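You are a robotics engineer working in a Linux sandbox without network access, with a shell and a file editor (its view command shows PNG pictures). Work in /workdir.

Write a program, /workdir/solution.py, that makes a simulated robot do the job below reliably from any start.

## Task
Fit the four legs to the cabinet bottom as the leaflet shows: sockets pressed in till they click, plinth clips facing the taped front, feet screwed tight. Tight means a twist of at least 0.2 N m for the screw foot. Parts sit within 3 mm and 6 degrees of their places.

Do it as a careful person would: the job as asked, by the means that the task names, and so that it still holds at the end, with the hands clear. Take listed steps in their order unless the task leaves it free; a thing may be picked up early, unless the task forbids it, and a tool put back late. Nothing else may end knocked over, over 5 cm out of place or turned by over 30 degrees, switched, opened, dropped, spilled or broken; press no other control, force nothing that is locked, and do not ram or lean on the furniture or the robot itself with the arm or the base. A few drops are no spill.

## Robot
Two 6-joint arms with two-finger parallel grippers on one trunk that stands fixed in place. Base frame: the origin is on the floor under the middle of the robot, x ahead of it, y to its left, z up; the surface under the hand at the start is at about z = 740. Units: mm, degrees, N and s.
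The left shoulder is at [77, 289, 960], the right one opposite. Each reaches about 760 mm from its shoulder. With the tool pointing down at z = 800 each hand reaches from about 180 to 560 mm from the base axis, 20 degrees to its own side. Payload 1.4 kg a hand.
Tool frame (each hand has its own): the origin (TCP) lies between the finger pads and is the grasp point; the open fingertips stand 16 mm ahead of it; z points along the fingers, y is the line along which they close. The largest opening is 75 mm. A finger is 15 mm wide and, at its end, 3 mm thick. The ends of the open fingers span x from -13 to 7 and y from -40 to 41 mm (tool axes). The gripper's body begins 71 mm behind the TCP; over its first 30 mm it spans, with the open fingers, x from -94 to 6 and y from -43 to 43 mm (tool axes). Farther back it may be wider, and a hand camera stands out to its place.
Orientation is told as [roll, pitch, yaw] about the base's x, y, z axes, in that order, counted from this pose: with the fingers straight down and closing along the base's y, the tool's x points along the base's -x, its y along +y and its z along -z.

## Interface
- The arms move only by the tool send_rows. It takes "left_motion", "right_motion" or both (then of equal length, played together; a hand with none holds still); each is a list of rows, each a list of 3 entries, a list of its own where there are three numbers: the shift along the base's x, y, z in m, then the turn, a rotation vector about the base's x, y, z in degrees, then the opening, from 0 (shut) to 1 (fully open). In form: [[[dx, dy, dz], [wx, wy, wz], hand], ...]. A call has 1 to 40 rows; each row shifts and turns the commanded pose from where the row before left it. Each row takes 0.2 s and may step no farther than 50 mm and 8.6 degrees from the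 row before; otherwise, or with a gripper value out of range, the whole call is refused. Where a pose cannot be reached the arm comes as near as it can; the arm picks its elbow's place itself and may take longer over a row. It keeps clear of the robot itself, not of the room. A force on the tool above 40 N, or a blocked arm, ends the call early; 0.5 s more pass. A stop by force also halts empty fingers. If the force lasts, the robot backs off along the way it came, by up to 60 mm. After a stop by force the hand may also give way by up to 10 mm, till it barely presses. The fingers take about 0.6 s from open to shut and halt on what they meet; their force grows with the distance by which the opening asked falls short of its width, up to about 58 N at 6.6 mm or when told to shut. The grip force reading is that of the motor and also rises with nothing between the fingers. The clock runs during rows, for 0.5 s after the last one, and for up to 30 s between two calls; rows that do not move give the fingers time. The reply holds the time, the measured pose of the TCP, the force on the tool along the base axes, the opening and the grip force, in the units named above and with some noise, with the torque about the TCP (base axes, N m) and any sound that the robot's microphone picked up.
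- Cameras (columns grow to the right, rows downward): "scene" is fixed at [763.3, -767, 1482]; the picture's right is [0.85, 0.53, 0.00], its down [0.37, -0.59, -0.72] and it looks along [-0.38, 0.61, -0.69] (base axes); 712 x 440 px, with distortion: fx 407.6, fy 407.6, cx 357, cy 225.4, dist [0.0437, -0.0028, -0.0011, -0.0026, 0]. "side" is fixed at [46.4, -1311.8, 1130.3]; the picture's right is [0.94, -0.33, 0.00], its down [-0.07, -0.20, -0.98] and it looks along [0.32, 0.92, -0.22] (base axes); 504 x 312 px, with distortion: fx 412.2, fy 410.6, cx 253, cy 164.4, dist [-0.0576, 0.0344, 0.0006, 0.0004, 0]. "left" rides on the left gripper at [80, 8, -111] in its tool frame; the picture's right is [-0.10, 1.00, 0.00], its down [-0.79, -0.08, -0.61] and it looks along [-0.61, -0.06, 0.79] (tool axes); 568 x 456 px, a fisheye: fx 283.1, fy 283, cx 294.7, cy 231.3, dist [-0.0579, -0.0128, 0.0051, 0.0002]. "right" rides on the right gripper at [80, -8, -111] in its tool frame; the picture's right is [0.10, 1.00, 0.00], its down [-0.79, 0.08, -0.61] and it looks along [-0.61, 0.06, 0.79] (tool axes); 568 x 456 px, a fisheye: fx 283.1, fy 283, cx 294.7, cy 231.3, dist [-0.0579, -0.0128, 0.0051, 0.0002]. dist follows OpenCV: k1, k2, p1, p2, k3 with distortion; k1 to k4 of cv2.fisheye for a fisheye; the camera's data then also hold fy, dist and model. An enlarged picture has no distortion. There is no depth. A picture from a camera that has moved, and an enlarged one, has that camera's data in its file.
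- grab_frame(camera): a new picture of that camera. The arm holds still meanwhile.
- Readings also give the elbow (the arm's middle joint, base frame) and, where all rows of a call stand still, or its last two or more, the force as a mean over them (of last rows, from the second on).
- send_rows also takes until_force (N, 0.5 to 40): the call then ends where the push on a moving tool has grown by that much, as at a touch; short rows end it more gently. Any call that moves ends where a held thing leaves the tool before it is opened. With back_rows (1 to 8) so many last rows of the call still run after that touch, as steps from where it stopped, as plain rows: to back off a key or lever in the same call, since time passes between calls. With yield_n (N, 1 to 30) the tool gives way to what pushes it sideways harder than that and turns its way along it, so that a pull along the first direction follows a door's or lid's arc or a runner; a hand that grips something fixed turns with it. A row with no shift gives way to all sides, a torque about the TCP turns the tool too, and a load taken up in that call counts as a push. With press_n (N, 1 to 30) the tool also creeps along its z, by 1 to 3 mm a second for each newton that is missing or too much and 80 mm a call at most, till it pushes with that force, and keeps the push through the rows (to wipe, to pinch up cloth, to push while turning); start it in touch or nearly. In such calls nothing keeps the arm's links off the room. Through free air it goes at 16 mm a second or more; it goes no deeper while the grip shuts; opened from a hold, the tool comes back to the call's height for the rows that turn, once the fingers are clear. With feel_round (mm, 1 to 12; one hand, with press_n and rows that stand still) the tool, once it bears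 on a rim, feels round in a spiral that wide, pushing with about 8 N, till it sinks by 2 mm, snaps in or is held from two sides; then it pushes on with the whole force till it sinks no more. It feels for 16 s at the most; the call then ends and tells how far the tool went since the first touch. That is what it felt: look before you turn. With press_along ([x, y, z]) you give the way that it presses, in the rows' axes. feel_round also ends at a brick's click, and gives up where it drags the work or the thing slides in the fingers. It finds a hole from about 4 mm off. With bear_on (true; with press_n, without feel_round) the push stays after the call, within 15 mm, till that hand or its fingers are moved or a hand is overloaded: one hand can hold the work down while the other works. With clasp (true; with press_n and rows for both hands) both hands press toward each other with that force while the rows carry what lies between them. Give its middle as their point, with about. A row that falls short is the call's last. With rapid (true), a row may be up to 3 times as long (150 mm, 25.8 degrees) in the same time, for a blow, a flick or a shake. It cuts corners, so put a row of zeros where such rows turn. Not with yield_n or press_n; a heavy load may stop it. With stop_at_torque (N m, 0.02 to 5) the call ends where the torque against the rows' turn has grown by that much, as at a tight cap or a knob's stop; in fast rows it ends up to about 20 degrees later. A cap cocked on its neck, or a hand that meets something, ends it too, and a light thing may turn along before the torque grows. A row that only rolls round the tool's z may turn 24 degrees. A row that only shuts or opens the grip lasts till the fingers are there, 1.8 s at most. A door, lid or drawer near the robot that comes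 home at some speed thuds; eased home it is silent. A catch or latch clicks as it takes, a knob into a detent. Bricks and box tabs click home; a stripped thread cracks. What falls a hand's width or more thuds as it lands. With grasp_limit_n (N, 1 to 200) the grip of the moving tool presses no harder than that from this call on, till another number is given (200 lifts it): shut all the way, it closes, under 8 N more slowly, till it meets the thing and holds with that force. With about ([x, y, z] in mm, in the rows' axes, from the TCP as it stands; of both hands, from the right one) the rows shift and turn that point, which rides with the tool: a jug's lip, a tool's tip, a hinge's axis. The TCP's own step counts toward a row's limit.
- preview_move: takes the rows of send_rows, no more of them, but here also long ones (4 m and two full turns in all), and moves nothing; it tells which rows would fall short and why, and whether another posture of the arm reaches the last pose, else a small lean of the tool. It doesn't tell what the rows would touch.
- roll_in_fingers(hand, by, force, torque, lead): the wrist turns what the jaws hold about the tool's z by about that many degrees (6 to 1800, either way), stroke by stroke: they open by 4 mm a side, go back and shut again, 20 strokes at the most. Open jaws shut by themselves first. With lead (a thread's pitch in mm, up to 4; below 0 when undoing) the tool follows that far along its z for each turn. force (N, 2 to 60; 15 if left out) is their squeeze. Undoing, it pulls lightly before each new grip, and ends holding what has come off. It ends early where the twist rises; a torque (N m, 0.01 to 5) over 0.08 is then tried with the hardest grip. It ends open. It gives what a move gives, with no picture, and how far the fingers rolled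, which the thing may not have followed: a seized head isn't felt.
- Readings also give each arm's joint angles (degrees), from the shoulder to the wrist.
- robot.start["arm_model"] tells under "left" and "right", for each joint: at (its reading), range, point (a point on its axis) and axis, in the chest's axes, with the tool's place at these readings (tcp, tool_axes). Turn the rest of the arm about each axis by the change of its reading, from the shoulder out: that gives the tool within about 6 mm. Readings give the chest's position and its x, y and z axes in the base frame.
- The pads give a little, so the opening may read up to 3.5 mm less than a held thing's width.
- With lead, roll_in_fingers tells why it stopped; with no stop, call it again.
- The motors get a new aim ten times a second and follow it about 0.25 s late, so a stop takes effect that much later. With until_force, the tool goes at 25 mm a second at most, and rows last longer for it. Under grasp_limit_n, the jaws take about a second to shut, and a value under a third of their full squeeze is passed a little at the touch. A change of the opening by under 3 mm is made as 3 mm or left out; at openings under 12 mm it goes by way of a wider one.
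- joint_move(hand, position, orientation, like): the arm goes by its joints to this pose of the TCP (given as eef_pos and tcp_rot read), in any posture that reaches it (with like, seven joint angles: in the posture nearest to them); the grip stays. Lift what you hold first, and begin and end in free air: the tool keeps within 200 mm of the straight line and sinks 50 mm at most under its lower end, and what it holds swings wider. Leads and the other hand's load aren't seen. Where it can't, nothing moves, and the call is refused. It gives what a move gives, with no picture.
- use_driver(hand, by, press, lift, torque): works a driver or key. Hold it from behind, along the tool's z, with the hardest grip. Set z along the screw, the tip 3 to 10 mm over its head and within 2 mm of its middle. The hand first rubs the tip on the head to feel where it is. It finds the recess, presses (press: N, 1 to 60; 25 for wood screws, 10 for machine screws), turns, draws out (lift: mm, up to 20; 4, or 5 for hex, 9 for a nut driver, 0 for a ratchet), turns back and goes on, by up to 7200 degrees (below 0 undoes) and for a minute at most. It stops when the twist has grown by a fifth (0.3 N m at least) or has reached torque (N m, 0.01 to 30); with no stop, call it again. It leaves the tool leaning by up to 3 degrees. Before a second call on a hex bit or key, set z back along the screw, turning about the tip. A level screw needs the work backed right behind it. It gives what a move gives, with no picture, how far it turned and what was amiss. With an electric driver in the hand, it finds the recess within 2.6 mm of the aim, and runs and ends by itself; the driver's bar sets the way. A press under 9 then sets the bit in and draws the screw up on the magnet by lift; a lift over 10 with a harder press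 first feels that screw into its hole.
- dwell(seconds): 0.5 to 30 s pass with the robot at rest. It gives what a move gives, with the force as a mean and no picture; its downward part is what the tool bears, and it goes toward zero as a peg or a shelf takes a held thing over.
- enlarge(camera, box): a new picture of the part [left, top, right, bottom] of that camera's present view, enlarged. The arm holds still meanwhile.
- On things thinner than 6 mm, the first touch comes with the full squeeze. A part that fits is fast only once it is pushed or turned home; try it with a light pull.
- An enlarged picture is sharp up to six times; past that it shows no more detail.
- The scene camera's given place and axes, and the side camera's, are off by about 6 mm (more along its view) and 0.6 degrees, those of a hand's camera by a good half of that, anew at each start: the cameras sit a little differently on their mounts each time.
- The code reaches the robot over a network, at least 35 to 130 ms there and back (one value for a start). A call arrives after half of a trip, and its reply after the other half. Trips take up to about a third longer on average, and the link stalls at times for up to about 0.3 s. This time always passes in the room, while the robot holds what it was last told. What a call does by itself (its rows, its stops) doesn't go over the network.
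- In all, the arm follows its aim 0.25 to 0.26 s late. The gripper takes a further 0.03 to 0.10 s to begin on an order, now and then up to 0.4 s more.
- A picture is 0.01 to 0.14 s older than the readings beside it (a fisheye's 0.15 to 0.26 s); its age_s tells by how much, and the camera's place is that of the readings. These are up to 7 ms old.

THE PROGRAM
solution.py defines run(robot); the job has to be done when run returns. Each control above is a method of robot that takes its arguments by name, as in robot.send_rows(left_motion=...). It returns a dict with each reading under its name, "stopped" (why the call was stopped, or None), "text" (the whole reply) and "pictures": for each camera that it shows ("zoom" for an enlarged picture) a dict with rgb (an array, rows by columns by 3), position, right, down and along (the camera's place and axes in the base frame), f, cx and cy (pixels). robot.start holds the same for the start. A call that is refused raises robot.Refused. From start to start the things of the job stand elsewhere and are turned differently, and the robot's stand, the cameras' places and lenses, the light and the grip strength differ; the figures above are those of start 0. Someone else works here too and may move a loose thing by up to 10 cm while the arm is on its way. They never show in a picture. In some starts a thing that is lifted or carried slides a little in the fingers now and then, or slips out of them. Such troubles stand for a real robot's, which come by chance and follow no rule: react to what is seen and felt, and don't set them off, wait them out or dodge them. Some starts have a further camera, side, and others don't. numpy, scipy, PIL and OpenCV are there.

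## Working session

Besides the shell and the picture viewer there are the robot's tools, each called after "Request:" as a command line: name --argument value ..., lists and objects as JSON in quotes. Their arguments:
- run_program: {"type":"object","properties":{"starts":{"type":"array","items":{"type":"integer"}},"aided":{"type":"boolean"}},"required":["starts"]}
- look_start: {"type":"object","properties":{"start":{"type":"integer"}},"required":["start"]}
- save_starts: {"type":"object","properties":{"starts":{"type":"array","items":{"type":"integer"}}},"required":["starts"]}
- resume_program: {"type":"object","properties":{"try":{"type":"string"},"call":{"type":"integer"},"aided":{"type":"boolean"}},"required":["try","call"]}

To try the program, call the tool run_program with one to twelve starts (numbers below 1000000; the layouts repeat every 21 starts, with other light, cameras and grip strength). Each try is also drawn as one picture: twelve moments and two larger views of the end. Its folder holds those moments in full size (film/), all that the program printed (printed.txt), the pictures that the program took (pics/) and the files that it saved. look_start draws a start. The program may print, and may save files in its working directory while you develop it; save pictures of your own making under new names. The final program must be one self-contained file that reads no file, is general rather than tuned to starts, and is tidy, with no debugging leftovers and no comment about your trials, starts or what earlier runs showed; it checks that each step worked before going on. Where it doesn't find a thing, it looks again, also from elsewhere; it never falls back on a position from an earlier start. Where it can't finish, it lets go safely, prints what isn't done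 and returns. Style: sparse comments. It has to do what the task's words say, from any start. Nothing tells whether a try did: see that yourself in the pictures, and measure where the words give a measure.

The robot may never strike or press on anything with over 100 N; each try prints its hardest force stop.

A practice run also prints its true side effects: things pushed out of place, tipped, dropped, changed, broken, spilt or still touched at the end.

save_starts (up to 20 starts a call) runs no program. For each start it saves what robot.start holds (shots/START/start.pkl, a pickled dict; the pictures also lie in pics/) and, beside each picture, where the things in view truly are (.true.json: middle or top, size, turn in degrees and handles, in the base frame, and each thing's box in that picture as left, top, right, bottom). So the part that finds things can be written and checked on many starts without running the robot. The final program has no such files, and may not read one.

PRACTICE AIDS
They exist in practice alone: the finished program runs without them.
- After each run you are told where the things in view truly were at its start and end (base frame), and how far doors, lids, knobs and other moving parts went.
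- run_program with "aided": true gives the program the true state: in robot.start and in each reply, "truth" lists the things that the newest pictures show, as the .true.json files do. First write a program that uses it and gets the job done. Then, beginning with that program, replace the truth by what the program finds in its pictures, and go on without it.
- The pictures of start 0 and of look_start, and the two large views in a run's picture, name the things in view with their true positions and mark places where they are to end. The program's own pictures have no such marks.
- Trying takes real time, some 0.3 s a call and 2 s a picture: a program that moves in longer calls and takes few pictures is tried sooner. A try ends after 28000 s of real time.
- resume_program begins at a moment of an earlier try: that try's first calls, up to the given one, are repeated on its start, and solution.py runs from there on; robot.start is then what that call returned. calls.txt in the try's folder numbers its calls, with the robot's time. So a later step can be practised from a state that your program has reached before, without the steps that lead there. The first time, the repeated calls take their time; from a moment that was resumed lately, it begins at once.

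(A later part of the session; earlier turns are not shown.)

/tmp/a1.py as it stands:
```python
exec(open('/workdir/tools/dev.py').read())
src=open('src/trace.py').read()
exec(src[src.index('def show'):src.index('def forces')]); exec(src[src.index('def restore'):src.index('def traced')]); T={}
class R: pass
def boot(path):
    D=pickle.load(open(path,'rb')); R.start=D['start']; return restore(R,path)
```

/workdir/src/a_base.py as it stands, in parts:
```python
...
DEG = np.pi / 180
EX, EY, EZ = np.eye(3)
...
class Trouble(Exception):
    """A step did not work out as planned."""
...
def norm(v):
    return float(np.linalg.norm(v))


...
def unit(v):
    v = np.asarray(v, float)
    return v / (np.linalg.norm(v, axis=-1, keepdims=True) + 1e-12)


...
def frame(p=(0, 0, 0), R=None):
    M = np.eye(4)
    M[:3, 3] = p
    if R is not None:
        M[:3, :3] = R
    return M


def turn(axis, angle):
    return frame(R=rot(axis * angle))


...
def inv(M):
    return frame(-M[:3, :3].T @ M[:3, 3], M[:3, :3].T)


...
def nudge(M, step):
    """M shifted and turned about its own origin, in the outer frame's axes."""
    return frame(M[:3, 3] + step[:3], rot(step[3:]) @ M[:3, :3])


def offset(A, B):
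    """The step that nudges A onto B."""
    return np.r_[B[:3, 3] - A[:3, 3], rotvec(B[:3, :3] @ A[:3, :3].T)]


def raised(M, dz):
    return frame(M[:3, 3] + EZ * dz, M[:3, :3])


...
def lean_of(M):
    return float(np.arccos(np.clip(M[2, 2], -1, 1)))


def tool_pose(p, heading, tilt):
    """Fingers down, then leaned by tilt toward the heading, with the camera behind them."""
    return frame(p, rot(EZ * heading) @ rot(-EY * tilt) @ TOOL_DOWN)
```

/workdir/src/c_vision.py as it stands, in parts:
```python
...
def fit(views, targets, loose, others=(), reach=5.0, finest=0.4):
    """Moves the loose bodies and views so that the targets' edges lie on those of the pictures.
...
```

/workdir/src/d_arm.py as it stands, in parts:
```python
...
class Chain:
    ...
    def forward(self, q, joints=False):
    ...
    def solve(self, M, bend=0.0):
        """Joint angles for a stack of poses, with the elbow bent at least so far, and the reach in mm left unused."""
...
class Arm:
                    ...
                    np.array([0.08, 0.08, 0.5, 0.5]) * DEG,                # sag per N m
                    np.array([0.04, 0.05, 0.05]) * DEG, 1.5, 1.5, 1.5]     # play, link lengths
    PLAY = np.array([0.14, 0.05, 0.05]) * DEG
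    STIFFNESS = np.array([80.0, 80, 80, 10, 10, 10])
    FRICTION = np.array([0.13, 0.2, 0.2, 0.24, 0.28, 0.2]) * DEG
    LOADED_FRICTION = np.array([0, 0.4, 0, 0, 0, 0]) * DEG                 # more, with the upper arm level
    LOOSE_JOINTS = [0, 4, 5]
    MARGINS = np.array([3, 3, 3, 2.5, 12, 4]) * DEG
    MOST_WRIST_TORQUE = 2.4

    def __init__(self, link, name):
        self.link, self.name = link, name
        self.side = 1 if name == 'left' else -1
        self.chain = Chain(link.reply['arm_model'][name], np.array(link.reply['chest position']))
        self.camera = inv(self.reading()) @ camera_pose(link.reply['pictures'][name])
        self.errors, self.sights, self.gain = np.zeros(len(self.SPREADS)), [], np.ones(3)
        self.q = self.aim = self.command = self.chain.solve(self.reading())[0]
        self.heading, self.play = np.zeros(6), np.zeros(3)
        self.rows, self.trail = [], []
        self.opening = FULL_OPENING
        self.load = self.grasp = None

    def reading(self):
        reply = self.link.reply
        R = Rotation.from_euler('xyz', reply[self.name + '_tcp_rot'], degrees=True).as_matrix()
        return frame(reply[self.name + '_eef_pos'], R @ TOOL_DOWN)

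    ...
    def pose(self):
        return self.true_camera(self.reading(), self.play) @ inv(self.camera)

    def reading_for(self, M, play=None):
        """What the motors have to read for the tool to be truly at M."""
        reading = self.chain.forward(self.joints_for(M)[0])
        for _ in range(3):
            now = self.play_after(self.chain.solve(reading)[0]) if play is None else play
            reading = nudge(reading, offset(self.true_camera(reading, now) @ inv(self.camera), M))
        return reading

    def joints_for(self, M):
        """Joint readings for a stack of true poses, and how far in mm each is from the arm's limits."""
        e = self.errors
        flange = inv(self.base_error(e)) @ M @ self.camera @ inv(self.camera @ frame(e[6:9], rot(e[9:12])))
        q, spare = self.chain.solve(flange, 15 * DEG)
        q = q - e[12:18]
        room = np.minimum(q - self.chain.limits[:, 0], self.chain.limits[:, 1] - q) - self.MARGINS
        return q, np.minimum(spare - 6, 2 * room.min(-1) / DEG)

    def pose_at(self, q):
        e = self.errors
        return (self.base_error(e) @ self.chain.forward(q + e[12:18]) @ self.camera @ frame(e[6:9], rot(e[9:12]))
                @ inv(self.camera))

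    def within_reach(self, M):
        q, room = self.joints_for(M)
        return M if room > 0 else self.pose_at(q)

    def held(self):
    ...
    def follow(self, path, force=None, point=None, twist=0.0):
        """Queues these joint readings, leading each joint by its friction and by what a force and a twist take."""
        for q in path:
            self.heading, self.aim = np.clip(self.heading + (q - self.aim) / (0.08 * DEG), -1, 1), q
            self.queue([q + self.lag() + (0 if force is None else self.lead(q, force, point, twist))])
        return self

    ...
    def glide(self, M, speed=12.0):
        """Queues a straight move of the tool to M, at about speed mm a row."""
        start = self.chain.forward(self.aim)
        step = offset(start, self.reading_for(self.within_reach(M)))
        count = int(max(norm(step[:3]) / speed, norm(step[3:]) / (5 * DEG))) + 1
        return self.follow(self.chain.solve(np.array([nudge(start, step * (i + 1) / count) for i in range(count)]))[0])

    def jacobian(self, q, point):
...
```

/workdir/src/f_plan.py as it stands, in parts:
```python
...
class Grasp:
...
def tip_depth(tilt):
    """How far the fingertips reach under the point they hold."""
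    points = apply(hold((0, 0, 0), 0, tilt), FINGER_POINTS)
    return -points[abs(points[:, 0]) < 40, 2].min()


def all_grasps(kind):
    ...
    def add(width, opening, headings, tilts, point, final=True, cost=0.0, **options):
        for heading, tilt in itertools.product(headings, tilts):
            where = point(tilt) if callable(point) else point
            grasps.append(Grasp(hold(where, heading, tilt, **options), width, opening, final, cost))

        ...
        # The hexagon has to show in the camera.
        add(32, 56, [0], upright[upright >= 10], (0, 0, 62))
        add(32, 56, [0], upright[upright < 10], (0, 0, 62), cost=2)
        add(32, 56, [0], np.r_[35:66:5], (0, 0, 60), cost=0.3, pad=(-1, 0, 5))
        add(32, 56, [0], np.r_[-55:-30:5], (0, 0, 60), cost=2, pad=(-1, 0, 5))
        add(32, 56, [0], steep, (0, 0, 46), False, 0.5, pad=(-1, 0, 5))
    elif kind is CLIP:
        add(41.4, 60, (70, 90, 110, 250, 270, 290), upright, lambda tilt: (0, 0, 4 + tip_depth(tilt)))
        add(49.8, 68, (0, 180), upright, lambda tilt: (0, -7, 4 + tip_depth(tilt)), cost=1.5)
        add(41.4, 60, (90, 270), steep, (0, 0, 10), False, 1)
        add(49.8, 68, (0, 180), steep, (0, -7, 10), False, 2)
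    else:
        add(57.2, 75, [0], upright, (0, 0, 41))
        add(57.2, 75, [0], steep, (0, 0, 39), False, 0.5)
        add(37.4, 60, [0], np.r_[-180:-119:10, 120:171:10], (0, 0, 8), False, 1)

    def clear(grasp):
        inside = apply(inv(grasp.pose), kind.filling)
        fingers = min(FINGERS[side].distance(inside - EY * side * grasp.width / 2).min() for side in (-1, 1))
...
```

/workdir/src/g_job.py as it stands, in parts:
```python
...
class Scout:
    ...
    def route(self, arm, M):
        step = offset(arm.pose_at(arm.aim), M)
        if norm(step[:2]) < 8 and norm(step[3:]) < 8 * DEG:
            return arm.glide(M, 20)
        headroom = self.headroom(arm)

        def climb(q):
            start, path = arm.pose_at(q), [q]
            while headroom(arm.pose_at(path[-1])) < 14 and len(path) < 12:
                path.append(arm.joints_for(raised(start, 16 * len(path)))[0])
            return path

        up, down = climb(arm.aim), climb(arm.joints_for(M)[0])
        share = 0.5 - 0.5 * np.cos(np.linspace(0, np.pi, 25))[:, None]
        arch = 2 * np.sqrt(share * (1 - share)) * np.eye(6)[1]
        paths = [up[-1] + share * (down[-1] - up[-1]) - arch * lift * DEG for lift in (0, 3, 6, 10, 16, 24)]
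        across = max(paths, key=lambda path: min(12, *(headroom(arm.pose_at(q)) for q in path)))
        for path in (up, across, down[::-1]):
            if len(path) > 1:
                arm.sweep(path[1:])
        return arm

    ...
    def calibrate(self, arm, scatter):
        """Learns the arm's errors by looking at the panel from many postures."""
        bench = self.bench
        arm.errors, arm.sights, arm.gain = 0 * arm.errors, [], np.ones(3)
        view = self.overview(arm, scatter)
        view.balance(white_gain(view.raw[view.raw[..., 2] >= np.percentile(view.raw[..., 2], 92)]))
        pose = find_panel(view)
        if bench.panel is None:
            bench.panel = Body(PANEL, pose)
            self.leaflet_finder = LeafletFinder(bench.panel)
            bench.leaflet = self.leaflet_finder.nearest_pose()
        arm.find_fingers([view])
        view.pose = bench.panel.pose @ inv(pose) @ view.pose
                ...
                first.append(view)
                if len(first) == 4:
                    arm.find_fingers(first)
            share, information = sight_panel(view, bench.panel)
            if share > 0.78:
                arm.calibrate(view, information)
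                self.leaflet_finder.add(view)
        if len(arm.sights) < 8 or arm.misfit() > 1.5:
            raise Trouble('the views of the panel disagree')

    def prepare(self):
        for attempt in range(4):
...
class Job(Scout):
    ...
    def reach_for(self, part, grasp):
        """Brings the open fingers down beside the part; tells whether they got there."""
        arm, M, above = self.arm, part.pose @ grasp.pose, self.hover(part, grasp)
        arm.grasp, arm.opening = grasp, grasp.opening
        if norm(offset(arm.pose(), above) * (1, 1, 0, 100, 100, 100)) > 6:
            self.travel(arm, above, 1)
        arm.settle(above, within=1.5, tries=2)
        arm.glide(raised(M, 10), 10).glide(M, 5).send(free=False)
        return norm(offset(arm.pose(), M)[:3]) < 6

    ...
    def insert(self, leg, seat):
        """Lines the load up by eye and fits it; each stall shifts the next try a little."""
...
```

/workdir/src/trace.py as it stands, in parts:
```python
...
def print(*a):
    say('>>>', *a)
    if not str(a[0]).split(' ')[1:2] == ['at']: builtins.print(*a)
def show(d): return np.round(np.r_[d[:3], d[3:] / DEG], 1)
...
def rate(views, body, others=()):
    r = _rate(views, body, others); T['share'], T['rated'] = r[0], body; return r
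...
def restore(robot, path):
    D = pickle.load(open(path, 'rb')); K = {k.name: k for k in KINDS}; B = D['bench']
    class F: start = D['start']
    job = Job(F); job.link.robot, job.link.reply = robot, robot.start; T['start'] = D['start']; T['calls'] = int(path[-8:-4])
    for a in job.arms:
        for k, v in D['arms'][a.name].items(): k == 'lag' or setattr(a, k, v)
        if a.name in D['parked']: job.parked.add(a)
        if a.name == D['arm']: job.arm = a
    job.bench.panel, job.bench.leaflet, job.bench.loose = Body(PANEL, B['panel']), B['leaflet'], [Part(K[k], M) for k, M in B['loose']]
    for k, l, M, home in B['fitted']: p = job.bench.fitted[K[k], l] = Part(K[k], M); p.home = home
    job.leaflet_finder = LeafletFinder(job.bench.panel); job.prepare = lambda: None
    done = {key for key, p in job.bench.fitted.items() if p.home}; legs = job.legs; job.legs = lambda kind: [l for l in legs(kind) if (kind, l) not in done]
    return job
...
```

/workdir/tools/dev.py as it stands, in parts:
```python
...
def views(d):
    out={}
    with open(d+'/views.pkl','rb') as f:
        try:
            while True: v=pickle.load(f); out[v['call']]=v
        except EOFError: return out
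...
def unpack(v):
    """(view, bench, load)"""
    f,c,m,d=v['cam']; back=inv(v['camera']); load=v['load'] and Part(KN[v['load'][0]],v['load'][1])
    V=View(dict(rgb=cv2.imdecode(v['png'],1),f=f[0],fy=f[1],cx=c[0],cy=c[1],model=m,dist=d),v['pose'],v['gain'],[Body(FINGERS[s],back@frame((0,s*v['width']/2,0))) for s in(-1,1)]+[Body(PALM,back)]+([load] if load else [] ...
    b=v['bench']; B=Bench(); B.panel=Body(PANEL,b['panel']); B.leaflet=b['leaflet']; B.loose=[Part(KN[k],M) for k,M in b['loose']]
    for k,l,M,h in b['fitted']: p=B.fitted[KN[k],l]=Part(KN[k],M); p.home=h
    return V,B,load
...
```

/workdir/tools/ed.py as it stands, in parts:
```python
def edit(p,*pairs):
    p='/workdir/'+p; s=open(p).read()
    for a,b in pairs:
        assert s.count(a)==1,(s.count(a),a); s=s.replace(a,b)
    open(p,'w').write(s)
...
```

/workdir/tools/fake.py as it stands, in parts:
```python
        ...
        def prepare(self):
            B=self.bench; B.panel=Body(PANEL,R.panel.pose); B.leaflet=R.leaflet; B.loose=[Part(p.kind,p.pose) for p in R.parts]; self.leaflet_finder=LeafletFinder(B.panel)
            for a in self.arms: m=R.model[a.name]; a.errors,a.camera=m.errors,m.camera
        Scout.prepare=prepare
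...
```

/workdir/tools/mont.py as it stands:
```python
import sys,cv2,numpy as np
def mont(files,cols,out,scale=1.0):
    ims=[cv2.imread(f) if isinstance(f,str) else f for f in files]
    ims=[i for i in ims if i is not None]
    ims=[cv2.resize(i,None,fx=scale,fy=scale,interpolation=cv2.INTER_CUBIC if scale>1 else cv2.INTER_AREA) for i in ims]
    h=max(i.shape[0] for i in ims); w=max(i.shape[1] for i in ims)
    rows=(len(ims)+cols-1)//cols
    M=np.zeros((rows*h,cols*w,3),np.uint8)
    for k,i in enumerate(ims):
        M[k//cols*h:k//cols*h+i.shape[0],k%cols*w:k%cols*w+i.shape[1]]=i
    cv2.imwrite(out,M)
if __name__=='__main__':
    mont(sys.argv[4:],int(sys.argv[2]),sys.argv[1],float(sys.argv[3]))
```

```bash
cd /workdir && grep -n '' runs/018_start21/dev.txt | sed -n 205,238p | cut -c1-230; echo; sed -n 168,195p runs/018_start31/dev.txt | cut -c1-230; echo; sed -n '/== socket (92, 104)/,/== socket/p' runs/018_start34/dev.txt | cut -c1-230 | head -50
```

```text
205: 442  880  stroke l(549 108 879 h37 t45 r0 room25) span 120
206: 444  884  fitted [-0.2  1.  16.6 -0.2  0.  -0. ] 0.85 TRUE d[  2.9 -13.9  -0.6] y157.0 t0
207: 446  887  reach True [ 1.5 -2.   5.4 -0.8 -0.9  0.1]
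208: 447  889  squeeze True F[ 1.8 -2.   2. ] T0.04 w56.6
209: 448  893    turn 16 [  -2.3 -119.5] F[-7.   0.6  1. ] T0.13 w56.6
210: 449  899    turn 22 [ -4.6 119.4] F[ 1.1 -1.5  1. ] T-0.03 w56.6
211: 449  899  squeeze True F[ 1.1 -1.5  1. ] T-0.03 w56.6
212: 450  904    turn 16 [  -1.9 -119.9] F[-3.1 -0.1  2.5] T0.09 w56.6
213: 451  910    turn 22 [  1.6 120.2] F[-1.9  2.7  0.8] T-0.01 w56.6
214: 451  910  squeeze True F[-1.9  2.7  0.8] T-0.01 w56.6
215: 452  916    turn 16 [  -2.2 -120.2] F[-3.2  0.2  3.1] T0.03 w56.6
216: 453  921    turn 22 [ -0.2 120. ] F[-7.8  7.  -0.2] T0.01 w56.6
217: 453  921  squeeze True F[-7.8  7.  -0.2] T0.01 w56.6
218: 454  926    turn 16 [  -1.9 -119.8] F[-3.1  0.   2.1] T0.04 w56.6
219: 455  932    turn 22 [  1.1 119.6] F[ 1.8 -1.3  1.8] T0.00 w56.3
220: 455  932  squeeze True F[ 1.8 -1.3  1.8] T0.00 w56.3
221: 456  937    turn 16 [  -2.2 -120. ] F[-8.6  0.5  1.2] T0.05 w56.3
222: 457  943    turn 22 [  1.2 119.9] F[-0.6 -0.3  0.2] T0.00 w56.0
223: 457  943  squeeze True F[-0.6 -0.3  0.2] T0.00 w56.0
224: 458  948    turn 16 [  -2.5 -119.7] F[-9.3  0.4  0.3] T0.10 w56.0
225: 459  954    turn 22 [  1.4 119.9] F[ 9.1 -7.1  2.9] T0.06 w56.0
226: 459  954  squeeze True F[ 9.1 -7.1  2.9] T0.06 w56.0
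227: 460  959    turn 16 [  -3.1 -119.9] F[-9.6  1.4  1.5] T0.09 w56.0
228: 461  964    turn 22 [ -1.1 119.9] F[-3.2  2.8 -0.6] T0.00 w55.7
229: 461  964  squeeze True F[-3.2  2.8 -0.6] T0.00 w55.7
230: 462  971    turn 16 [  -1.6 -120. ] F[-2.4  0.1  2.5] T0.05 w55.7
231: 463  977    turn 22 [  2.1 119.8] F[ 1.7 -1.3  2.1] T0.01 w55.4
232: 463  977  squeeze True F[ 1.7 -1.3  2.1] T0.01 w55.4
233: 463  977 >>> OUT OF PATIENCE
234: 463  977    turn 16 [0. 0.] F[ 1.7 -1.3  2.1] T0.01 w55.4
235: 463  977  tight False 5.3
236: 463  977  release None F[ 1.7 -1.3  2.1] T0.01 w55.4
237: 465  983 >>> Not done: foot at (-92, -104), foot at (92, -104), foot at (-92, 104), foot at (92, 104)
238: 465  983 END real 2533

 380  739 survey (-1, 80) f(366 -359 l0) f(423 -484 l1) f(561 -461 l0)
 391  763 survey (1, 80) f(366 -359 l0) f(423 -484 l1) f(561 -461 l0)
 391  763  choose (560.6 -461.2 749.6 y-26.0 l0.4) r(558 -460 789 h-11 t25 r-0 room117) w57 cpu 0.5
 394  773  loose [-0.5  1.3  1.5  0.  -0.1 -3.3] 0.85 TRUE d[-30.1  31.8  -2. ] y-82.0 t0
 394  773  choose (560.0 -459.9 751.0 y-29.3 l0.4) r(558 -459 791 h-14 t25 r-0 room118) w57 cpu 0.2
 396  776  reach True [-0.9  0.3 -2.3 -0.   0.4 -0. ]
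 397  778  squeeze True F[-0.6  0.3  0.8] T-0.02 w56.2
 398  780  dest (True, True, '(572.2 -129.9 840.0 y20.8 l0.0)', 'r(569 -132 877 h36 t25 r-0 room61)') cpu 0.0
 400  783  load False [-0.5  0.5  0.6 -0.3 -0.2  1. ] 0.83 TRUE d[-26.2  28.5  -0.1] y-34.0 t3
 400  783  seat False 0.26 [-1.3  9.6  1.2  0.3 -1.2  0.1]
 402  786 panel [-0.8  1.8  0.   0.   0.  -0. ] 0.89
 402  786 >>> foot at (92, 104): the seat does not show where it was.
 402  786  dest (True, True, '(571.3 -128.2 840.0 y20.7 l0.0)', 'r(568 -131 878 h37 t25 r-1 room61)') cpu 0.0
 404  788  load False [0.  0.1 0.  0.6 0.2 0.6] 0.83 TRUE d[ 16.3  30.5 -22.2] y-128.0 t12
 404  788  seat False 0.55 [ 9.3  1.6 -2.   2.9  1.7 -1. ]
 405  791    ! None pop
 410  797  sink True [-0.4  0.4 23.1  0.1 -0.2 -0. ] -> [-0.7 -0.   9.3  0.   0.2 -0. ] calls 1 F[-0.8  0.   0.4] T0.00 w56.1
 411  800  release (98.4 87.1 73.4 y64.9 l4.5) F[-2.9  0.2 -0.7] T0.00 w56.1
 415  806 panel [ 1.  -1.6  0.   0.   0.  -0.2] 0.86
 417  808  fitted [-0.   0.   9.3  0.   0.   0. ] 0.13 TRUE d[33.9 38.1  6.7] y-124.0 t29
 417  808 >>> foot at (92, 104): it is not on its leg.
 431  836 survey (0, 15) f(366 -359 l0) f(423 -484 l1) f(471 -169 l180)
 441  854 survey (-1, 15) f(366 -359 l0) f(423 -484 l1) f(471 -169 l180)
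 452  880 survey (1, 15) f(366 -359 l0) f(423 -484 l1) f(471 -169 l180)
 460  899 >>> OUT OF PATIENCE
 460  899 survey (0, 50) f(366 -359 l0) f(423 -484 l1) f(471 -169 l180)
 461  902 >>> Not done: foot at (-92, -104), foot at (92, -104), foot at (-92, 104), foot at (92, 104)
 461  902 END real 2147

  92  182 == socket (92, 104) real 484
  92  182  choose (555.4 408.3 761.7 y99.0 l0.7) l(554 408 783 h9 t50 r1 room130) w38 cpu 0.1
  94  187  loose [ 0.5  0.2  0.8 -0.4 -0.3 -0.2] 0.96 TRUE d[23.1 14.6 -1. ] y-85.0 t0
  94  187  choose (555.9 408.5 762.5 y98.8 l0.3) l(554 408 784 h9 t50 r0 room130) w38 cpu 0.0
  96  190  reach True [-0.5 -0.9  1.4 -0.   0.  -0.2]
  97  192  squeeze True F[0.2 0.1 1.4] T-0.01 w37.1
  98  193  dest (True, True, '(621.5 -73.9 758.0 y80.0 l0.0)', 'l(620 -74 780 h-10 t50 r-0 room23)') cpu 0.0
 100  198  load False [ 1.   0.2 -0.4  0.1  0.5 -0. ] 0.87 TRUE d[-6.4 10.7 -0.1] y-104.0 t1
 100  198  seat [ 1.1  0.5 -0.8  0.   0.   0. ] 0.90 [ 1.1  0.4 -0.6  0.1 -0.   0. ]
 105  204  sink True [-0.4  0.6 14.2  0.1  0.1  0.1] -> [ 1.3 -0.8  6.6 -0.  -0.3 -0.1] calls 2 F[ 3.1 -3.3  8.9] T0.03 w37.1
 107  210    ! stopped in row 9 (left hand): the arm was blocked; the commanded pose is now the measured  
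 108  213    ! stopped in row 9 (left hand): the arm was blocked; the commanded pose is now the measured  
 108  213  press False (107.2 130.2 13.7 y178.9 l5.9) F[-11.    8.1   5. ] T0.02 w37.1
 109  215 >>> socket at (92, 104): it does not go in.
 109  215  dest (True, True, '(621.5 -73.9 758.0 y80.0 l0.0)', 'l(620 -74 781 h-10 t51 r0 room23)') cpu 0.0
 111  216  load False [-0.2 -0.  -1.6 -0.1  4.2  0.2] 0.78 TRUE d[-7.  12.3 -0.8] y-104.0 t8
 111  216  seat [ 0.5 -0.4  0.1  0.   0.  -0. ] 0.83 [ 0.6 -0.3  0.1  0.  -0.1 -0. ]
 118  226    ! stopped in row 4 (left hand): the arm was blocked; the commanded pose is now the measured  
 119  234    ! stopped in row 35 (left hand): the arm was blocked; the commanded pose is now the measured 
 119  234  sink False [ 1.  -0.7 15.  -0.4 -0.4  0.2] -> [ -1.6 -32.9  18.8  -4.2  -1.4  -4.2] calls 3 F[-7.4  6.3  1.7] T-0.05 w37.1
 120  236 >>> socket at (92, 104): it does not go in.
 120  236  dest (True, True, '(621.5 -73.9 758.0 y80.0 l0.0)', 'l(620 -74 779 h-10 t55 r-0 room37)') cpu 0.0
 122  237  load False [ 3.3  0.   3.1 -0.  -3.4  0.1] 0.82 TRUE d[-6.3 11.2 -0.2] y-104.0 t4
 122  237  seat [ 0.9 -0.2  0.   0.   0.  -0.1] 0.91 [ 1.  -0.1  0.1  0.1 -0.1 -0.1]
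 125  242    ! stopped in row 4 (left hand): the arm was blocked; the commanded pose is now the measured  
 126  250    ! stopped in row 34 (left hand): the arm was blocked; the commanded pose is now the measured 
 126  250  sink False [ 0.3 -0.1 13.4  0.4  0.1 -0.1] -> [-10.9 -45.4   7.3  -6.1   0.3  -6.5] calls 3 F[-0.7  0.7 -0.3] T-0.04 w37.1
 127  253 >>> socket at (92, 104): it does not go in.
 127  253  dest (True, True, '(621.5 -73.9 758.0 y80.0 l0.0)', 'l(621 -74 784 h-10 t51 r-0 room26)') cpu 0.0
 129  255  load False [ 0.1  0.  -0.3  0.   0.2  0. ] 0.86 TRUE d[-6.1 11.7  0.4] y-103.0 t0
 129  255  seat [ 1.   2.6 -0.9  0.   0.   0.3] 0.95 [ 0.4  2.2 -0.8  0.1 -0.   0.3]
 134  263    ! stopped in row 4 (left hand): the arm was blocked; the commanded pose is now the measured  
 135  270  sink True [-0.1 -0.7 14.7  0.  -0.2 -0.1] -> [-2.7 -0.2  2.6 -0.2  0.8 -0.4] calls 3 F[ 2.9 -3.6  8.6] T0.11 w37.1
 136  274    ! None snap
 136  274  press True (88.0 103.2 -1.4 y-179.9 l1.3) F[-4.   2.8  2.4] T0.00 w37.1
 136  274  release (88.0 103.2 -1.4 y-179.9 l1.3) F[-4.   2.8  2.4] T0.00 w37.1
 138  277  fitted [1.9 3.6 1.7 0.2 0.9 0.4] 0.93 TRUE d[-7.5 10.4 -1.2] y-103.0 t1
 138  277 == socket (-92, -104) real 766
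```

```bash
cd /workdir && grep -h ' load ' runs/018_start*/dev.txt | awk '{print}' | grep True | cut -c1-200; echo; grep -c ' load ' runs/018_start*/dev.txt; cat /tmp/b1.py | head -40; ls /tmp/*.py | head -80
```

```text
 304  597  load True [ -2.8   0.6   0.5   0.1 -10.6   0.6] 0.81 TRUE d[  5.1 -10.6  -3.3] y-13.0 t1
 225  444  load True [-3.7  0.1  3.7  0.7 -5.9  0.1] 0.66 TRUE d[ 3.4 22.2 -0.6] y-141.0 t4
 140  282  load True [ 1.6  0.6 -1.8  6.9  2.4  8. ] 0.76 TRUE d[ 28.7 -16.1  -0.9] y-63.0 t3
 184  370  load True [  0.1   0.4   0.2  -4.3   0.  -16. ] 0.77 TRUE d[ 29.5 -15.6  -1. ] y-33.0 t1
 186  371  load True [ 2.4  0.8 -0.7 22.6  2.6 22.6] 0.75 TRUE d[ 4.4  9.3 -0.5] y-15.0 t3
  82  166  load True [ 5.9 -0.3  8.5  0.4 -2.8  0.2] 0.89 TRUE d[-12.6  -4.6  -0.6] y-178.0 t2

runs/018_start21/dev.txt:15
runs/018_start24/dev.txt:17
runs/018_start25/dev.txt:14
runs/018_start27/dev.txt:15
runs/018_start28/dev.txt:17
runs/018_start29/dev.txt:17
runs/018_start31/dev.txt:14
runs/018_start34/dev.txt:19
runs/018_start36/dev.txt:16
runs/018_start38/dev.txt:18
runs/018_start39/dev.txt:15
runs/018_start40/dev.txt:12
exec(open('/workdir/tools/dev.py').read()); exec(open('/workdir/tools/cases.py').read())
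import sys
if len(sys.argv)>1: exec(open(sys.argv[1]).read())
C=cases(sorted(glob.glob('runs/016_start*')),2); rng=np.random.default_rng(0); R={}
for c in C:
    V,B,p=opened(c); others=B.bodies(p); start=p.pose
    if c['role']=='load':
        fit([V],[p],{p:slack(2,2,3,3)},(),4); pos=rate([V],p)[0]; negs=[]
    else:
        best=max(((lambda t:(fit([V],[t],{t:slack(4,3,2,8)},others,8),rate([V],t,others)[::-1],t)[1:])(Part(p.kind,M)) for M in look_alikes(p.kind,start)[:3]),key=lambda x:x[0][0]); pos=best[0][1]; good=best[1]; negs=[]
        for k in range(3):
            a=rng.uniform(0,6.28); t=Part(p.kind,frame(np.r_[np.cos(a),np.sin(a),0]*rng.uniform(22,45))@start)
            fit([V],[t],{t:slack(6,2,3,10)},others,8)
            if min(norm(t.middle()-q.middle()) for q in [good,*B.parts(p)] if q.kind is p.kind)>14: negs.append(rate([V],t,others)[0])
    r=R.setdefault((c['kind'].name,c['role']),([],[])); r[0].append((round(pos,2),c['d'].split('start')[1]+':%d'%c['n'])); r[1].extend(negs)
for k,(p,n) in sorted(R.items()): print('%-7s %-6s'%k,len(p),'med %.2f'%np.median([x[0] for x in p]),' '.join('%.2f(%s)'%x for x in sorted(p)[:5]),'| neg',len(n),np.round(np.sort(n)[::-1][:4],2), n and np.median(n).round(2))
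/tmp/a1.py
/tmp/a10.py
/tmp/a11.py
/tmp/a2.py
/tmp/a3.py
/tmp/a4.py
/tmp/a5.py
/tmp/a6.py
/tmp/a7.py
/tmp/a8.py
/tmp/a9.py
/tmp/b1.py
/tmp/c1.py
/tmp/c2.py
/tmp/c3.py
/tmp/c4.py
/tmp/c5.py
/tmp/c6.py
/tmp/c7.py
/tmp/c8.py
/tmp/c_old.py
/tmp/c_prev.py
/tmp/e.py
/tmp/only.py
/tmp/t.py
```

```bash
cd /workdir && cp -r src /tmp/src_018 && python3 - <<'E'
import sys; sys.path.insert(0,'tools')
from ed import *
edit('src/d_arm.py',
("""    MOST_WRIST_TORQUE = 2.4
""","""    MOST_WRIST_TORQUE = 2.4
    MOST_STRETCH = 22.0
"""),
("""        self.errors, self.sights, self.gain = np.zeros(len(self.SPREADS)), [], np.ones(3)
        self.q =""","""        self.forget()
        self.q ="""),
("""    def reading(self):
        reply = self.link.reply
""","""    def forget(self):
        self.errors, self.sights, self.gain = np.zeros(len(self.SPREADS)), [], np.ones(3)
        self.stretch = self.MOST_STRETCH

    def reading(self):
        reply = self.link.reply
"""),
("""        q = q - e[12:18]
        room = np.minimum(q - self.chain.limits[:, 0], self.chain.limits[:, 1] - q) - self.MARGINS
        return q, np.minimum(spare - 6, 2 * room.min(-1) / DEG)
""","""        q = q - e[12:18]
        return q, np.minimum(self.room(q, spare), self.room(*self.chain.solve(frame(EX * self.stretch) @ flange)))

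    def room(self, q, spare):
        angles = np.minimum(q - self.chain.limits[:, 0], self.chain.limits[:, 1] - q) - self.MARGINS
        return np.minimum(spare - 6, 2 * angles.min(-1) / DEG)

    def find_stretch(self):
        \"\"\"The joints' errors cost as much reach as they shift the tool in a middling posture.\"\"\"
        q = self.chain.solve(tool_pose(self.chain.base * (1, 1, 0) + (350, 0, 900), 0, 0))[0]
        self.stretch = offset(self.chain.forward(q + self.errors[12:18]), self.chain.forward(q))[0]
"""),
("""        q, room = self.joints_for(M)
        return M if room > 0 else self.pose_at(q)
""","""        \"\"\"M, drawn toward the shoulder if the arm can't get there.\"\"\"
        inward = unit((self.chain.base - M[:3, 3]) * (1, 1, 0))
        q, room = self.joints_for(np.array([frame(inward * d) @ M for d in range(0, 61, 2)]))
        return M if room[0] > -2 else self.pose_at(q[np.argmax(room > -2)])
"""),
("""        start = self.chain.forward(self.aim)
        step = offset(start, self.reading_for(self.within_reach(M)))
        count = int(max(norm(step[:3]) / speed, norm(step[3:]) / (5 * DEG))) + 1
        return self.follow(self.chain.solve(np.array([nudge(start, step * (i + 1) / count) for i in range(count)]))[0])
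""","""        here = self.pose_at(self.aim)
        for goal in [M] if self.joints_for(M)[1] > -2 else [nudge(here, offset(here, M) / 2), M]:
            start = self.chain.forward(self.aim)
            step = offset(start, self.reading_for(self.within_reach(goal)))
            count = int(max(norm(step[:3]) / speed, norm(step[3:]) / (5 * DEG))) + 1
            self.follow(self.chain.solve(np.array([nudge(start, step * (i + 1) / count) for i in range(count)]))[0])
        return self
"""))
edit('src/g_job.py',
("path.append(arm.joints_for(raised(start, 16 * len(path)))[0])","path.append(arm.joints_for(arm.within_reach(raised(start, 16 * len(path))))[0])"),
("up, down = climb(arm.aim), climb(arm.joints_for(M)[0])","up, down = climb(arm.aim), climb(arm.joints_for(arm.within_reach(M))[0])"),
("        arm.errors, arm.sights, arm.gain = 0 * arm.errors, [], np.ones(3)\n","        arm.forget()\n"),
("""            raise Trouble('the views of the panel disagree')
""","""            raise Trouble('the views of the panel disagree')
        arm.find_stretch()
"""),
("arm.glide(raised(M, 10), 10).glide(M, 5)","arm.glide(raised(M, 30), 10).glide(raised(M, 10), 10).glide(M, 5)"))
edit('src/f_plan.py',
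("add(49.8, 68, (0, 180), upright, lambda tilt: (0, -7, 4 + tip_depth(tilt)), cost=1.5)","add(52.6, 70, (0, 180), upright, lambda tilt: (0, -5.6, 4 + tip_depth(tilt)), cost=1.5)"),
("add(49.8, 68, (0, 180), steep, (0, -7, 10), False, 2)","add(52.6, 70, (0, 180), steep, (0, -5.6, 10), False, 2)"))
edit('src/trace.py',("        if a.name in D['parked']","        if len(a.sights): a.find_stretch()\n        if a.name in D['parked']"))
edit('tools/fake.py',("a.errors,a.camera=m.errors,m.camera","a.errors,a.camera=m.errors,m.camera; a.find_stretch()"))
E
cat > /tmp/d1.py <<'E'
exec(open('/tmp/a1.py').read())
for d in sorted(glob.glob('runs/018_start*')):
    job=boot(sorted(glob.glob(d+'/state*.pkl'))[-1]); print(d,[round(a.stretch,1) for a in job.arms])
job=boot('runs/018_start34/state0092.pkl'); a=job.arms[0]
print(a.joints_for(tool_pose((620,-74,780),-10*DEG,50*DEG))[1])
job=boot('runs/018_start31/state0461.pkl'); a=job.arms[1]
for z in (877,900,920,940,960): 
    M=tool_pose((569,-132,z),36*DEG,25*DEG); print(z,a.joints_for(M)[1], show(offset(M,a.within_reach(M))))
E
python3 /tmp/d1.py; sed -n '/== foot/,$p' runs/018_start31/dev.txt | head -24 | cut -c1-200
```

```text
runs/018_start21 [np.float64(-8.0), np.float64(6.6)]
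runs/018_start24 [np.float64(5.2), np.float64(3.5)]
runs/018_start25 [np.float64(1.0), np.float64(-8.7)]
runs/018_start27 [np.float64(6.8), np.float64(-4.7)]
runs/018_start28 [np.float64(5.4), np.float64(-5.2)]
runs/018_start29 [np.float64(-19.8), np.float64(8.0)]
runs/018_start31 [np.float64(17.4), np.float64(22.7)]
runs/018_start34 [np.float64(6.0), np.float64(-5.1)]
runs/018_start36 [np.float64(-10.9), np.float64(3.3)]
runs/018_start38 [np.float64(-2.9), np.float64(1.4)]
runs/018_start39 [np.float64(-2.8), np.float64(16.0)]
runs/018_start40 [np.float64(-0.6), np.float64(-13.3)]
17.578741722080224
877 41.124547650306056 [0. 0. 0. 0. 0. 0.]
900 32.86672893435315 [0. 0. 0. 0. 0. 0.]
920 24.913507997028148 [0. 0. 0. 0. 0. 0.]
940 16.27799832394703 [0. 0. 0. 0. 0. 0.]
960 6.99532477108653 [0. 0. 0. 0. 0. 0.]
 260  497 == foot (92, 104) real 1221
 260  497  choose (498.6 -358.3 747.4 y18.5 l0.1) r(496 -360 787 h34 t25 r-0 room116) w57 cpu 0.8
 263  506  loose [-1.7  1.4  1.9  0.1  0.6 -0.6] 0.85 TRUE d[-29.1  31.9  -0.3] y-90.0 t0
 263  506  choose (496.9 -356.9 749.3 y17.9 l0.7) r(495 -358 789 h33 t24 r0 room116) w57 cpu 0.2
 266  512  reach True [-1.2  0.8 -1.3  0.3  0.3 -0. ]
 267  513  squeeze True F[-1.1  0.1  2.2] T0.02 w56.5
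 268  515  dest (True, True, '(573.2 -131.0 840.0 y21.0 l0.0)', 'r(571 -133 878 h36 t25 r-0 room60)') cpu 0.0
 270  518  load False [ 0.1 -0.2 -0.4 -0.3  0.  -2. ] 0.88 TRUE d[-27.3  31.   -1. ] y-87.0 t1
 270  518  seat [-1.   3.3  0.7  0.   0.   0. ] 0.83 [-1.2  2.8  0.7 -0.3  0.1  0.2]
 275  525  sink True [ 0.3  0.1 21.8 -0.2  0.1 -0.4] -> [ 0.4  0.  15.9 -0.4  0.2 -0.2] calls 1 F[3.2 1.7 4.8] T-0.03 w56.5
 276  528  release (87.5 103.7 97.1 y65.3 l1.1) F[-5.5 -2.9  2.7] T0.16 w56.5
 278  531  fitted [-0.3  4.3 15.8 -0.6  0.8  0.8] 0.90 TRUE d[-28.2  29.6   0.2] y-126.0 t1
 278  531  stroke r(574 -133 879 h101 t40 r0 room18) span 150
 285  549 panel [-0.6  1.6  0.   0.   0.  -0.2] 0.86
 288  558  fitted [-0.3  4.3 15.8  0.   0.   5. ] 0.12 TRUE d[-27.   29.6   0.2] y-126.0 t1
 288  558  tight False 15.8
 288  558 >>> foot at (92, 104): it is not on its leg.
 302  588 survey (0, 15) f(366 -359 l0) f(423 -484 l1) f(561 -461 l0)
 312  605 survey (-1, 15) f(366 -359 l0) f(423 -484 l1) f(561 -461 l0)
 323  629 survey (1, 15) f(366 -359 l0) f(423 -484 l1) f(561 -461 l0)
 336  653 survey (0, 50) f(366 -359 l0) f(423 -484 l1) f(561 -461 l0)
 346  671 survey (-1, 50) f(366 -359 l0) f(423 -484 l1) f(561 -461 l0)
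 357  692 survey (1, 50) f(366 -359 l0) f(423 -484 l1) f(561 -461 l0)
 370  720 survey (0, 80) f(366 -359 l0) f(423 -484 l1) f(561 -461 l0)
```

```bash
cd /workdir && cat > /tmp/d2.py <<'E'
exec(open('/workdir/tools/dev.py').read())
import re
def trials(view,load,camera):
    tool,before=inv(camera),camera@load.pose
    down, spin = -view.pose[2, :3], turn(EZ, 20 * DEG)
    poses = [load.pose, frame(7 * down) @ load.pose]
    poses += [tool @ turn(EY, angle * DEG) @ before for angle in (-12, 12)]
    if load.kind is TUBE: poses += [load.pose @ spin, load.pose @ inv(spin)]
    lever, out = load.pose[:3, 3] - tool[:3, 3], []
    modes = [np.r_[axis * spread, 0, 0, 0] for axis, spread in zip(tool[:3, :3].T, (2, 0.7, 2))]
    modes += [np.r_[np.cross(axis, lever), axis] * spread * DEG for axis, spread in zip(tool[:3, :3].T, (1, 4, 1))]
    modes.append(np.r_[0, 0, 0, load.pose[:3, 2]] * (0 if load.kind is SOCKET else 4 * DEG))
    for i, load.pose in enumerate(poses):
        fit([view], [load], {load: np.linalg.inv(np.transpose(modes) @ modes)}, reach=4)
        out.append((*rate([view], load), offset(before,camera@load.pose), load.pose))
    return out
for d in sorted(glob.glob('runs/018_start*')+glob.glob('runs/016_start*')):
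    lines={int(l.split()[0]):l for l in open(d+'/dev.txt') if ' load ' in l}
    for c,v in views(d).items():
        if c in lines and v['load']:
            V,B,load=unpack(v); t=trials(V,load,v['camera'])
            far=[x for x in t[1:] if norm((x[2]-t[0][2])[:3])>2 or norm((x[2]-t[0][2])[3:5] if load.kind is FOOT else (x[2]-t[0][2])[3:])>3*DEG]
            if far:
                b=max(far,key=lambda x:x[1]); r=b[1]/t[0][1]
                if r>0.93: print(d[5:],c,load.kind.name,'r %.2f'%r,'%.2f %.2f'%(t[0][0],b[0]),show(t[0][2]),show(b[2]),'lean0 %.1f leanb %.1f'%(lean_of(V.pose@t[0][3])/DEG,lean_of(V.pose@b[3])/DEG),lines[c].split('TRUE')[-1].strip(),flush=True)
E
timeout 560 python3 /tmp/d2.py
```

```text
016_start0 100 socket r 1.01 0.73 0.69 [ 1.  -0.1 -0.6  0.1  0.9  0.1] [-0.1  0.1  2.  -0.4  0.5 -0.4] lean0 1.0 leanb 0.6 d[  5.3 -15.5  -0.4] y176.0 t0
016_start0 154 socket r 1.10 0.82 0.83 [ 0.   0.2  0.4 -0.3 -0.2  0.1] [1.3 0.1 2.  0.3 4.1 0.4] lean0 1.4 leanb 5.1 d[  3.3 -24.6   2.4] y175.0 t1
016_start13 593 foot r 1.05 0.81 0.84 [ 0.2  0.2  0.4  0.9 -0.4  0.7] [ 0.1  0.4  2.4  0.2  1.9 -0.3] lean0 0.2 leanb 2.2 d[-6.5 12.  -0.6] y-29.0 t0
016_start4 414 foot r 1.09 0.72 0.72 [-0.7  0.2  1.1 -1.1 -0.6  0.7] [-2.   0.3 -2.3  0.6 -5.9 -1.3] lean0 13.4 leanb 10.6 d[ 3.8 10.4  6. ] y113.0 t14
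016_start4 444 foot r 1.05 0.83 0.77 [-1.9  0.4 -0.1 -0.7 -1.8  0.5] [-3.2  0.3 -3.9 -1.2 -7.1  0.6] lean0 17.8 leanb 16.8 d[ 5.9 11.8  2. ] y-156.0 t19
016_start4 446 foot r 1.04 0.58 0.55 [-0.5  0.3  1.7  1.2  1.4 -0.9] [-1.1  0.5 -3.5 -0.6 -5.3  0.2] lean0 74.3 leanb 81.0 d[ 3.8 13.2 -2.9] y-177.0 t74
018_start21 203 tube r 0.98 0.73 0.71 [-0.8 -0.1 -0.1  0.6  0.2 -0.1] [ -0.8  -0.1  -0.2 -13.8   0.1  12.1] lean0 0.4 leanb 0.4 d[  1.6 -25.3   0.2] y-125.0 t0
018_start21 237 tube r 1.06 0.68 0.62 [-0.2  0.5 -0.6  0.2 -0.4 -0.4] [ -0.4   0.6  -0.7 -15.6  -0.5  12.6] lean0 0.8 leanb 1.0 d[ 12.5 -26.3  -0.2] y-64.0 t1
018_start21 304 foot r 1.14 0.83 0.81 [ 0.1  0.5  0.5 -0.  -0.5  0.1] [ -2.8   0.6   0.5   0.1 -10.6   0.6] lean0 1.1 leanb 9.5 d[  5.1 -10.6  -3.3] y-13.0 t1
018_start24 227 tube r 0.98 0.67 0.60 [-0.   0.   1.2 -0.3  0.6  0.2] [ 0.3 -0.  -1.8  0.6 -0.1 -0.1] lean0 1.0 leanb 0.1 d[ 3.6 23.8 -0.3] y-141.0 t2
018_start27 168 tube r 0.99 0.72 0.58 [-1.   0.9  1.  -1.5  0.1 -0.2] [ 1.5  0.6 -1.  -0.2  2.4  0.9] lean0 1.5 leanb 2.9 d[-5.6 11.6 -0.4] y-25.0 t1
018_start28 187 tube r 1.00 0.70 0.72 [0.3 0.1 0.4 0.3 0.7 0.5] [ 0.6  0.1  0.1 -2.8  1.5 -2.6] lean0 1.5 leanb 2.4 d[-3.5 13.5 -0.1] y-87.0 t1
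018_start29 110 socket r 1.15 0.84 0.80 [ 1.6  0.1  1.3 -0.4  3.4  0. ] [ 0.2  0.2  0.6 -0.6 -0.2 -0.1] lean0 3.5 leanb 0.1 d[ 29.7 -14.7  -0.3] y-172.0 t0
018_start29 124 socket r 1.19 0.79 0.78 [ 1.6  0.1  1.2 -0.3  3.1 -0. ] [ 0.4 -0.   0.4  0.1 -0.1  0.1] lean0 2.9 leanb 0.5 d[ 29.5 -15.3  -0.4] y-172.0 t1
018_start29 162 tube r 1.16 0.70 0.68 [ 0.5  0.2  2.2  0.4 -0.1  0.7] [ 2.4  0.6 -3.  -0.8  4.5  0.3] lean0 0.6 leanb 5.2 d[ 28.5 -15.9  -0.6] y-53.0 t1
018_start29 235 clip r 1.21 0.83 0.79 [ 0.3  0.6 -0.5 -1.9  0.3 -1.8] [ 2.3  0.4  0.6 -1.1  4.2 -3.2] lean0 1.0 leanb 4.9 d[ 29.6 -15.1   1.5] y12.0 t1
018_start34 186 tube r 1.95 0.57 0.75 [ 1.2 -0.1  0.3  4.   0.   4. ] [ 2.4  0.8 -0.7 22.6  2.6 22.6] lean0 0.4 leanb 3.0 d[ 4.4  9.3 -0.5] y-15.0 t3
018_start38 242 tube r 0.95 0.72 0.69 [-0.1 -1.2 -0.4  1.5  0.6 -0.7] [-0.1 -1.4 -0.4  4.9  0.5  1.3] lean0 2.0 leanb 2.3 d[ -1.  -12.9  -0.9] y27.0 t1
018_start40 82 socket r 27.06 0.20 0.89 [ 6.6  2.5 -2.2  1.5  3.5  1.3] [ 5.9 -0.3  8.5  0.4 -2.8  0.2] lean0 4.7 leanb 1.6 d[-12.6  -4.6  -0.6] y-178.0 t2
```

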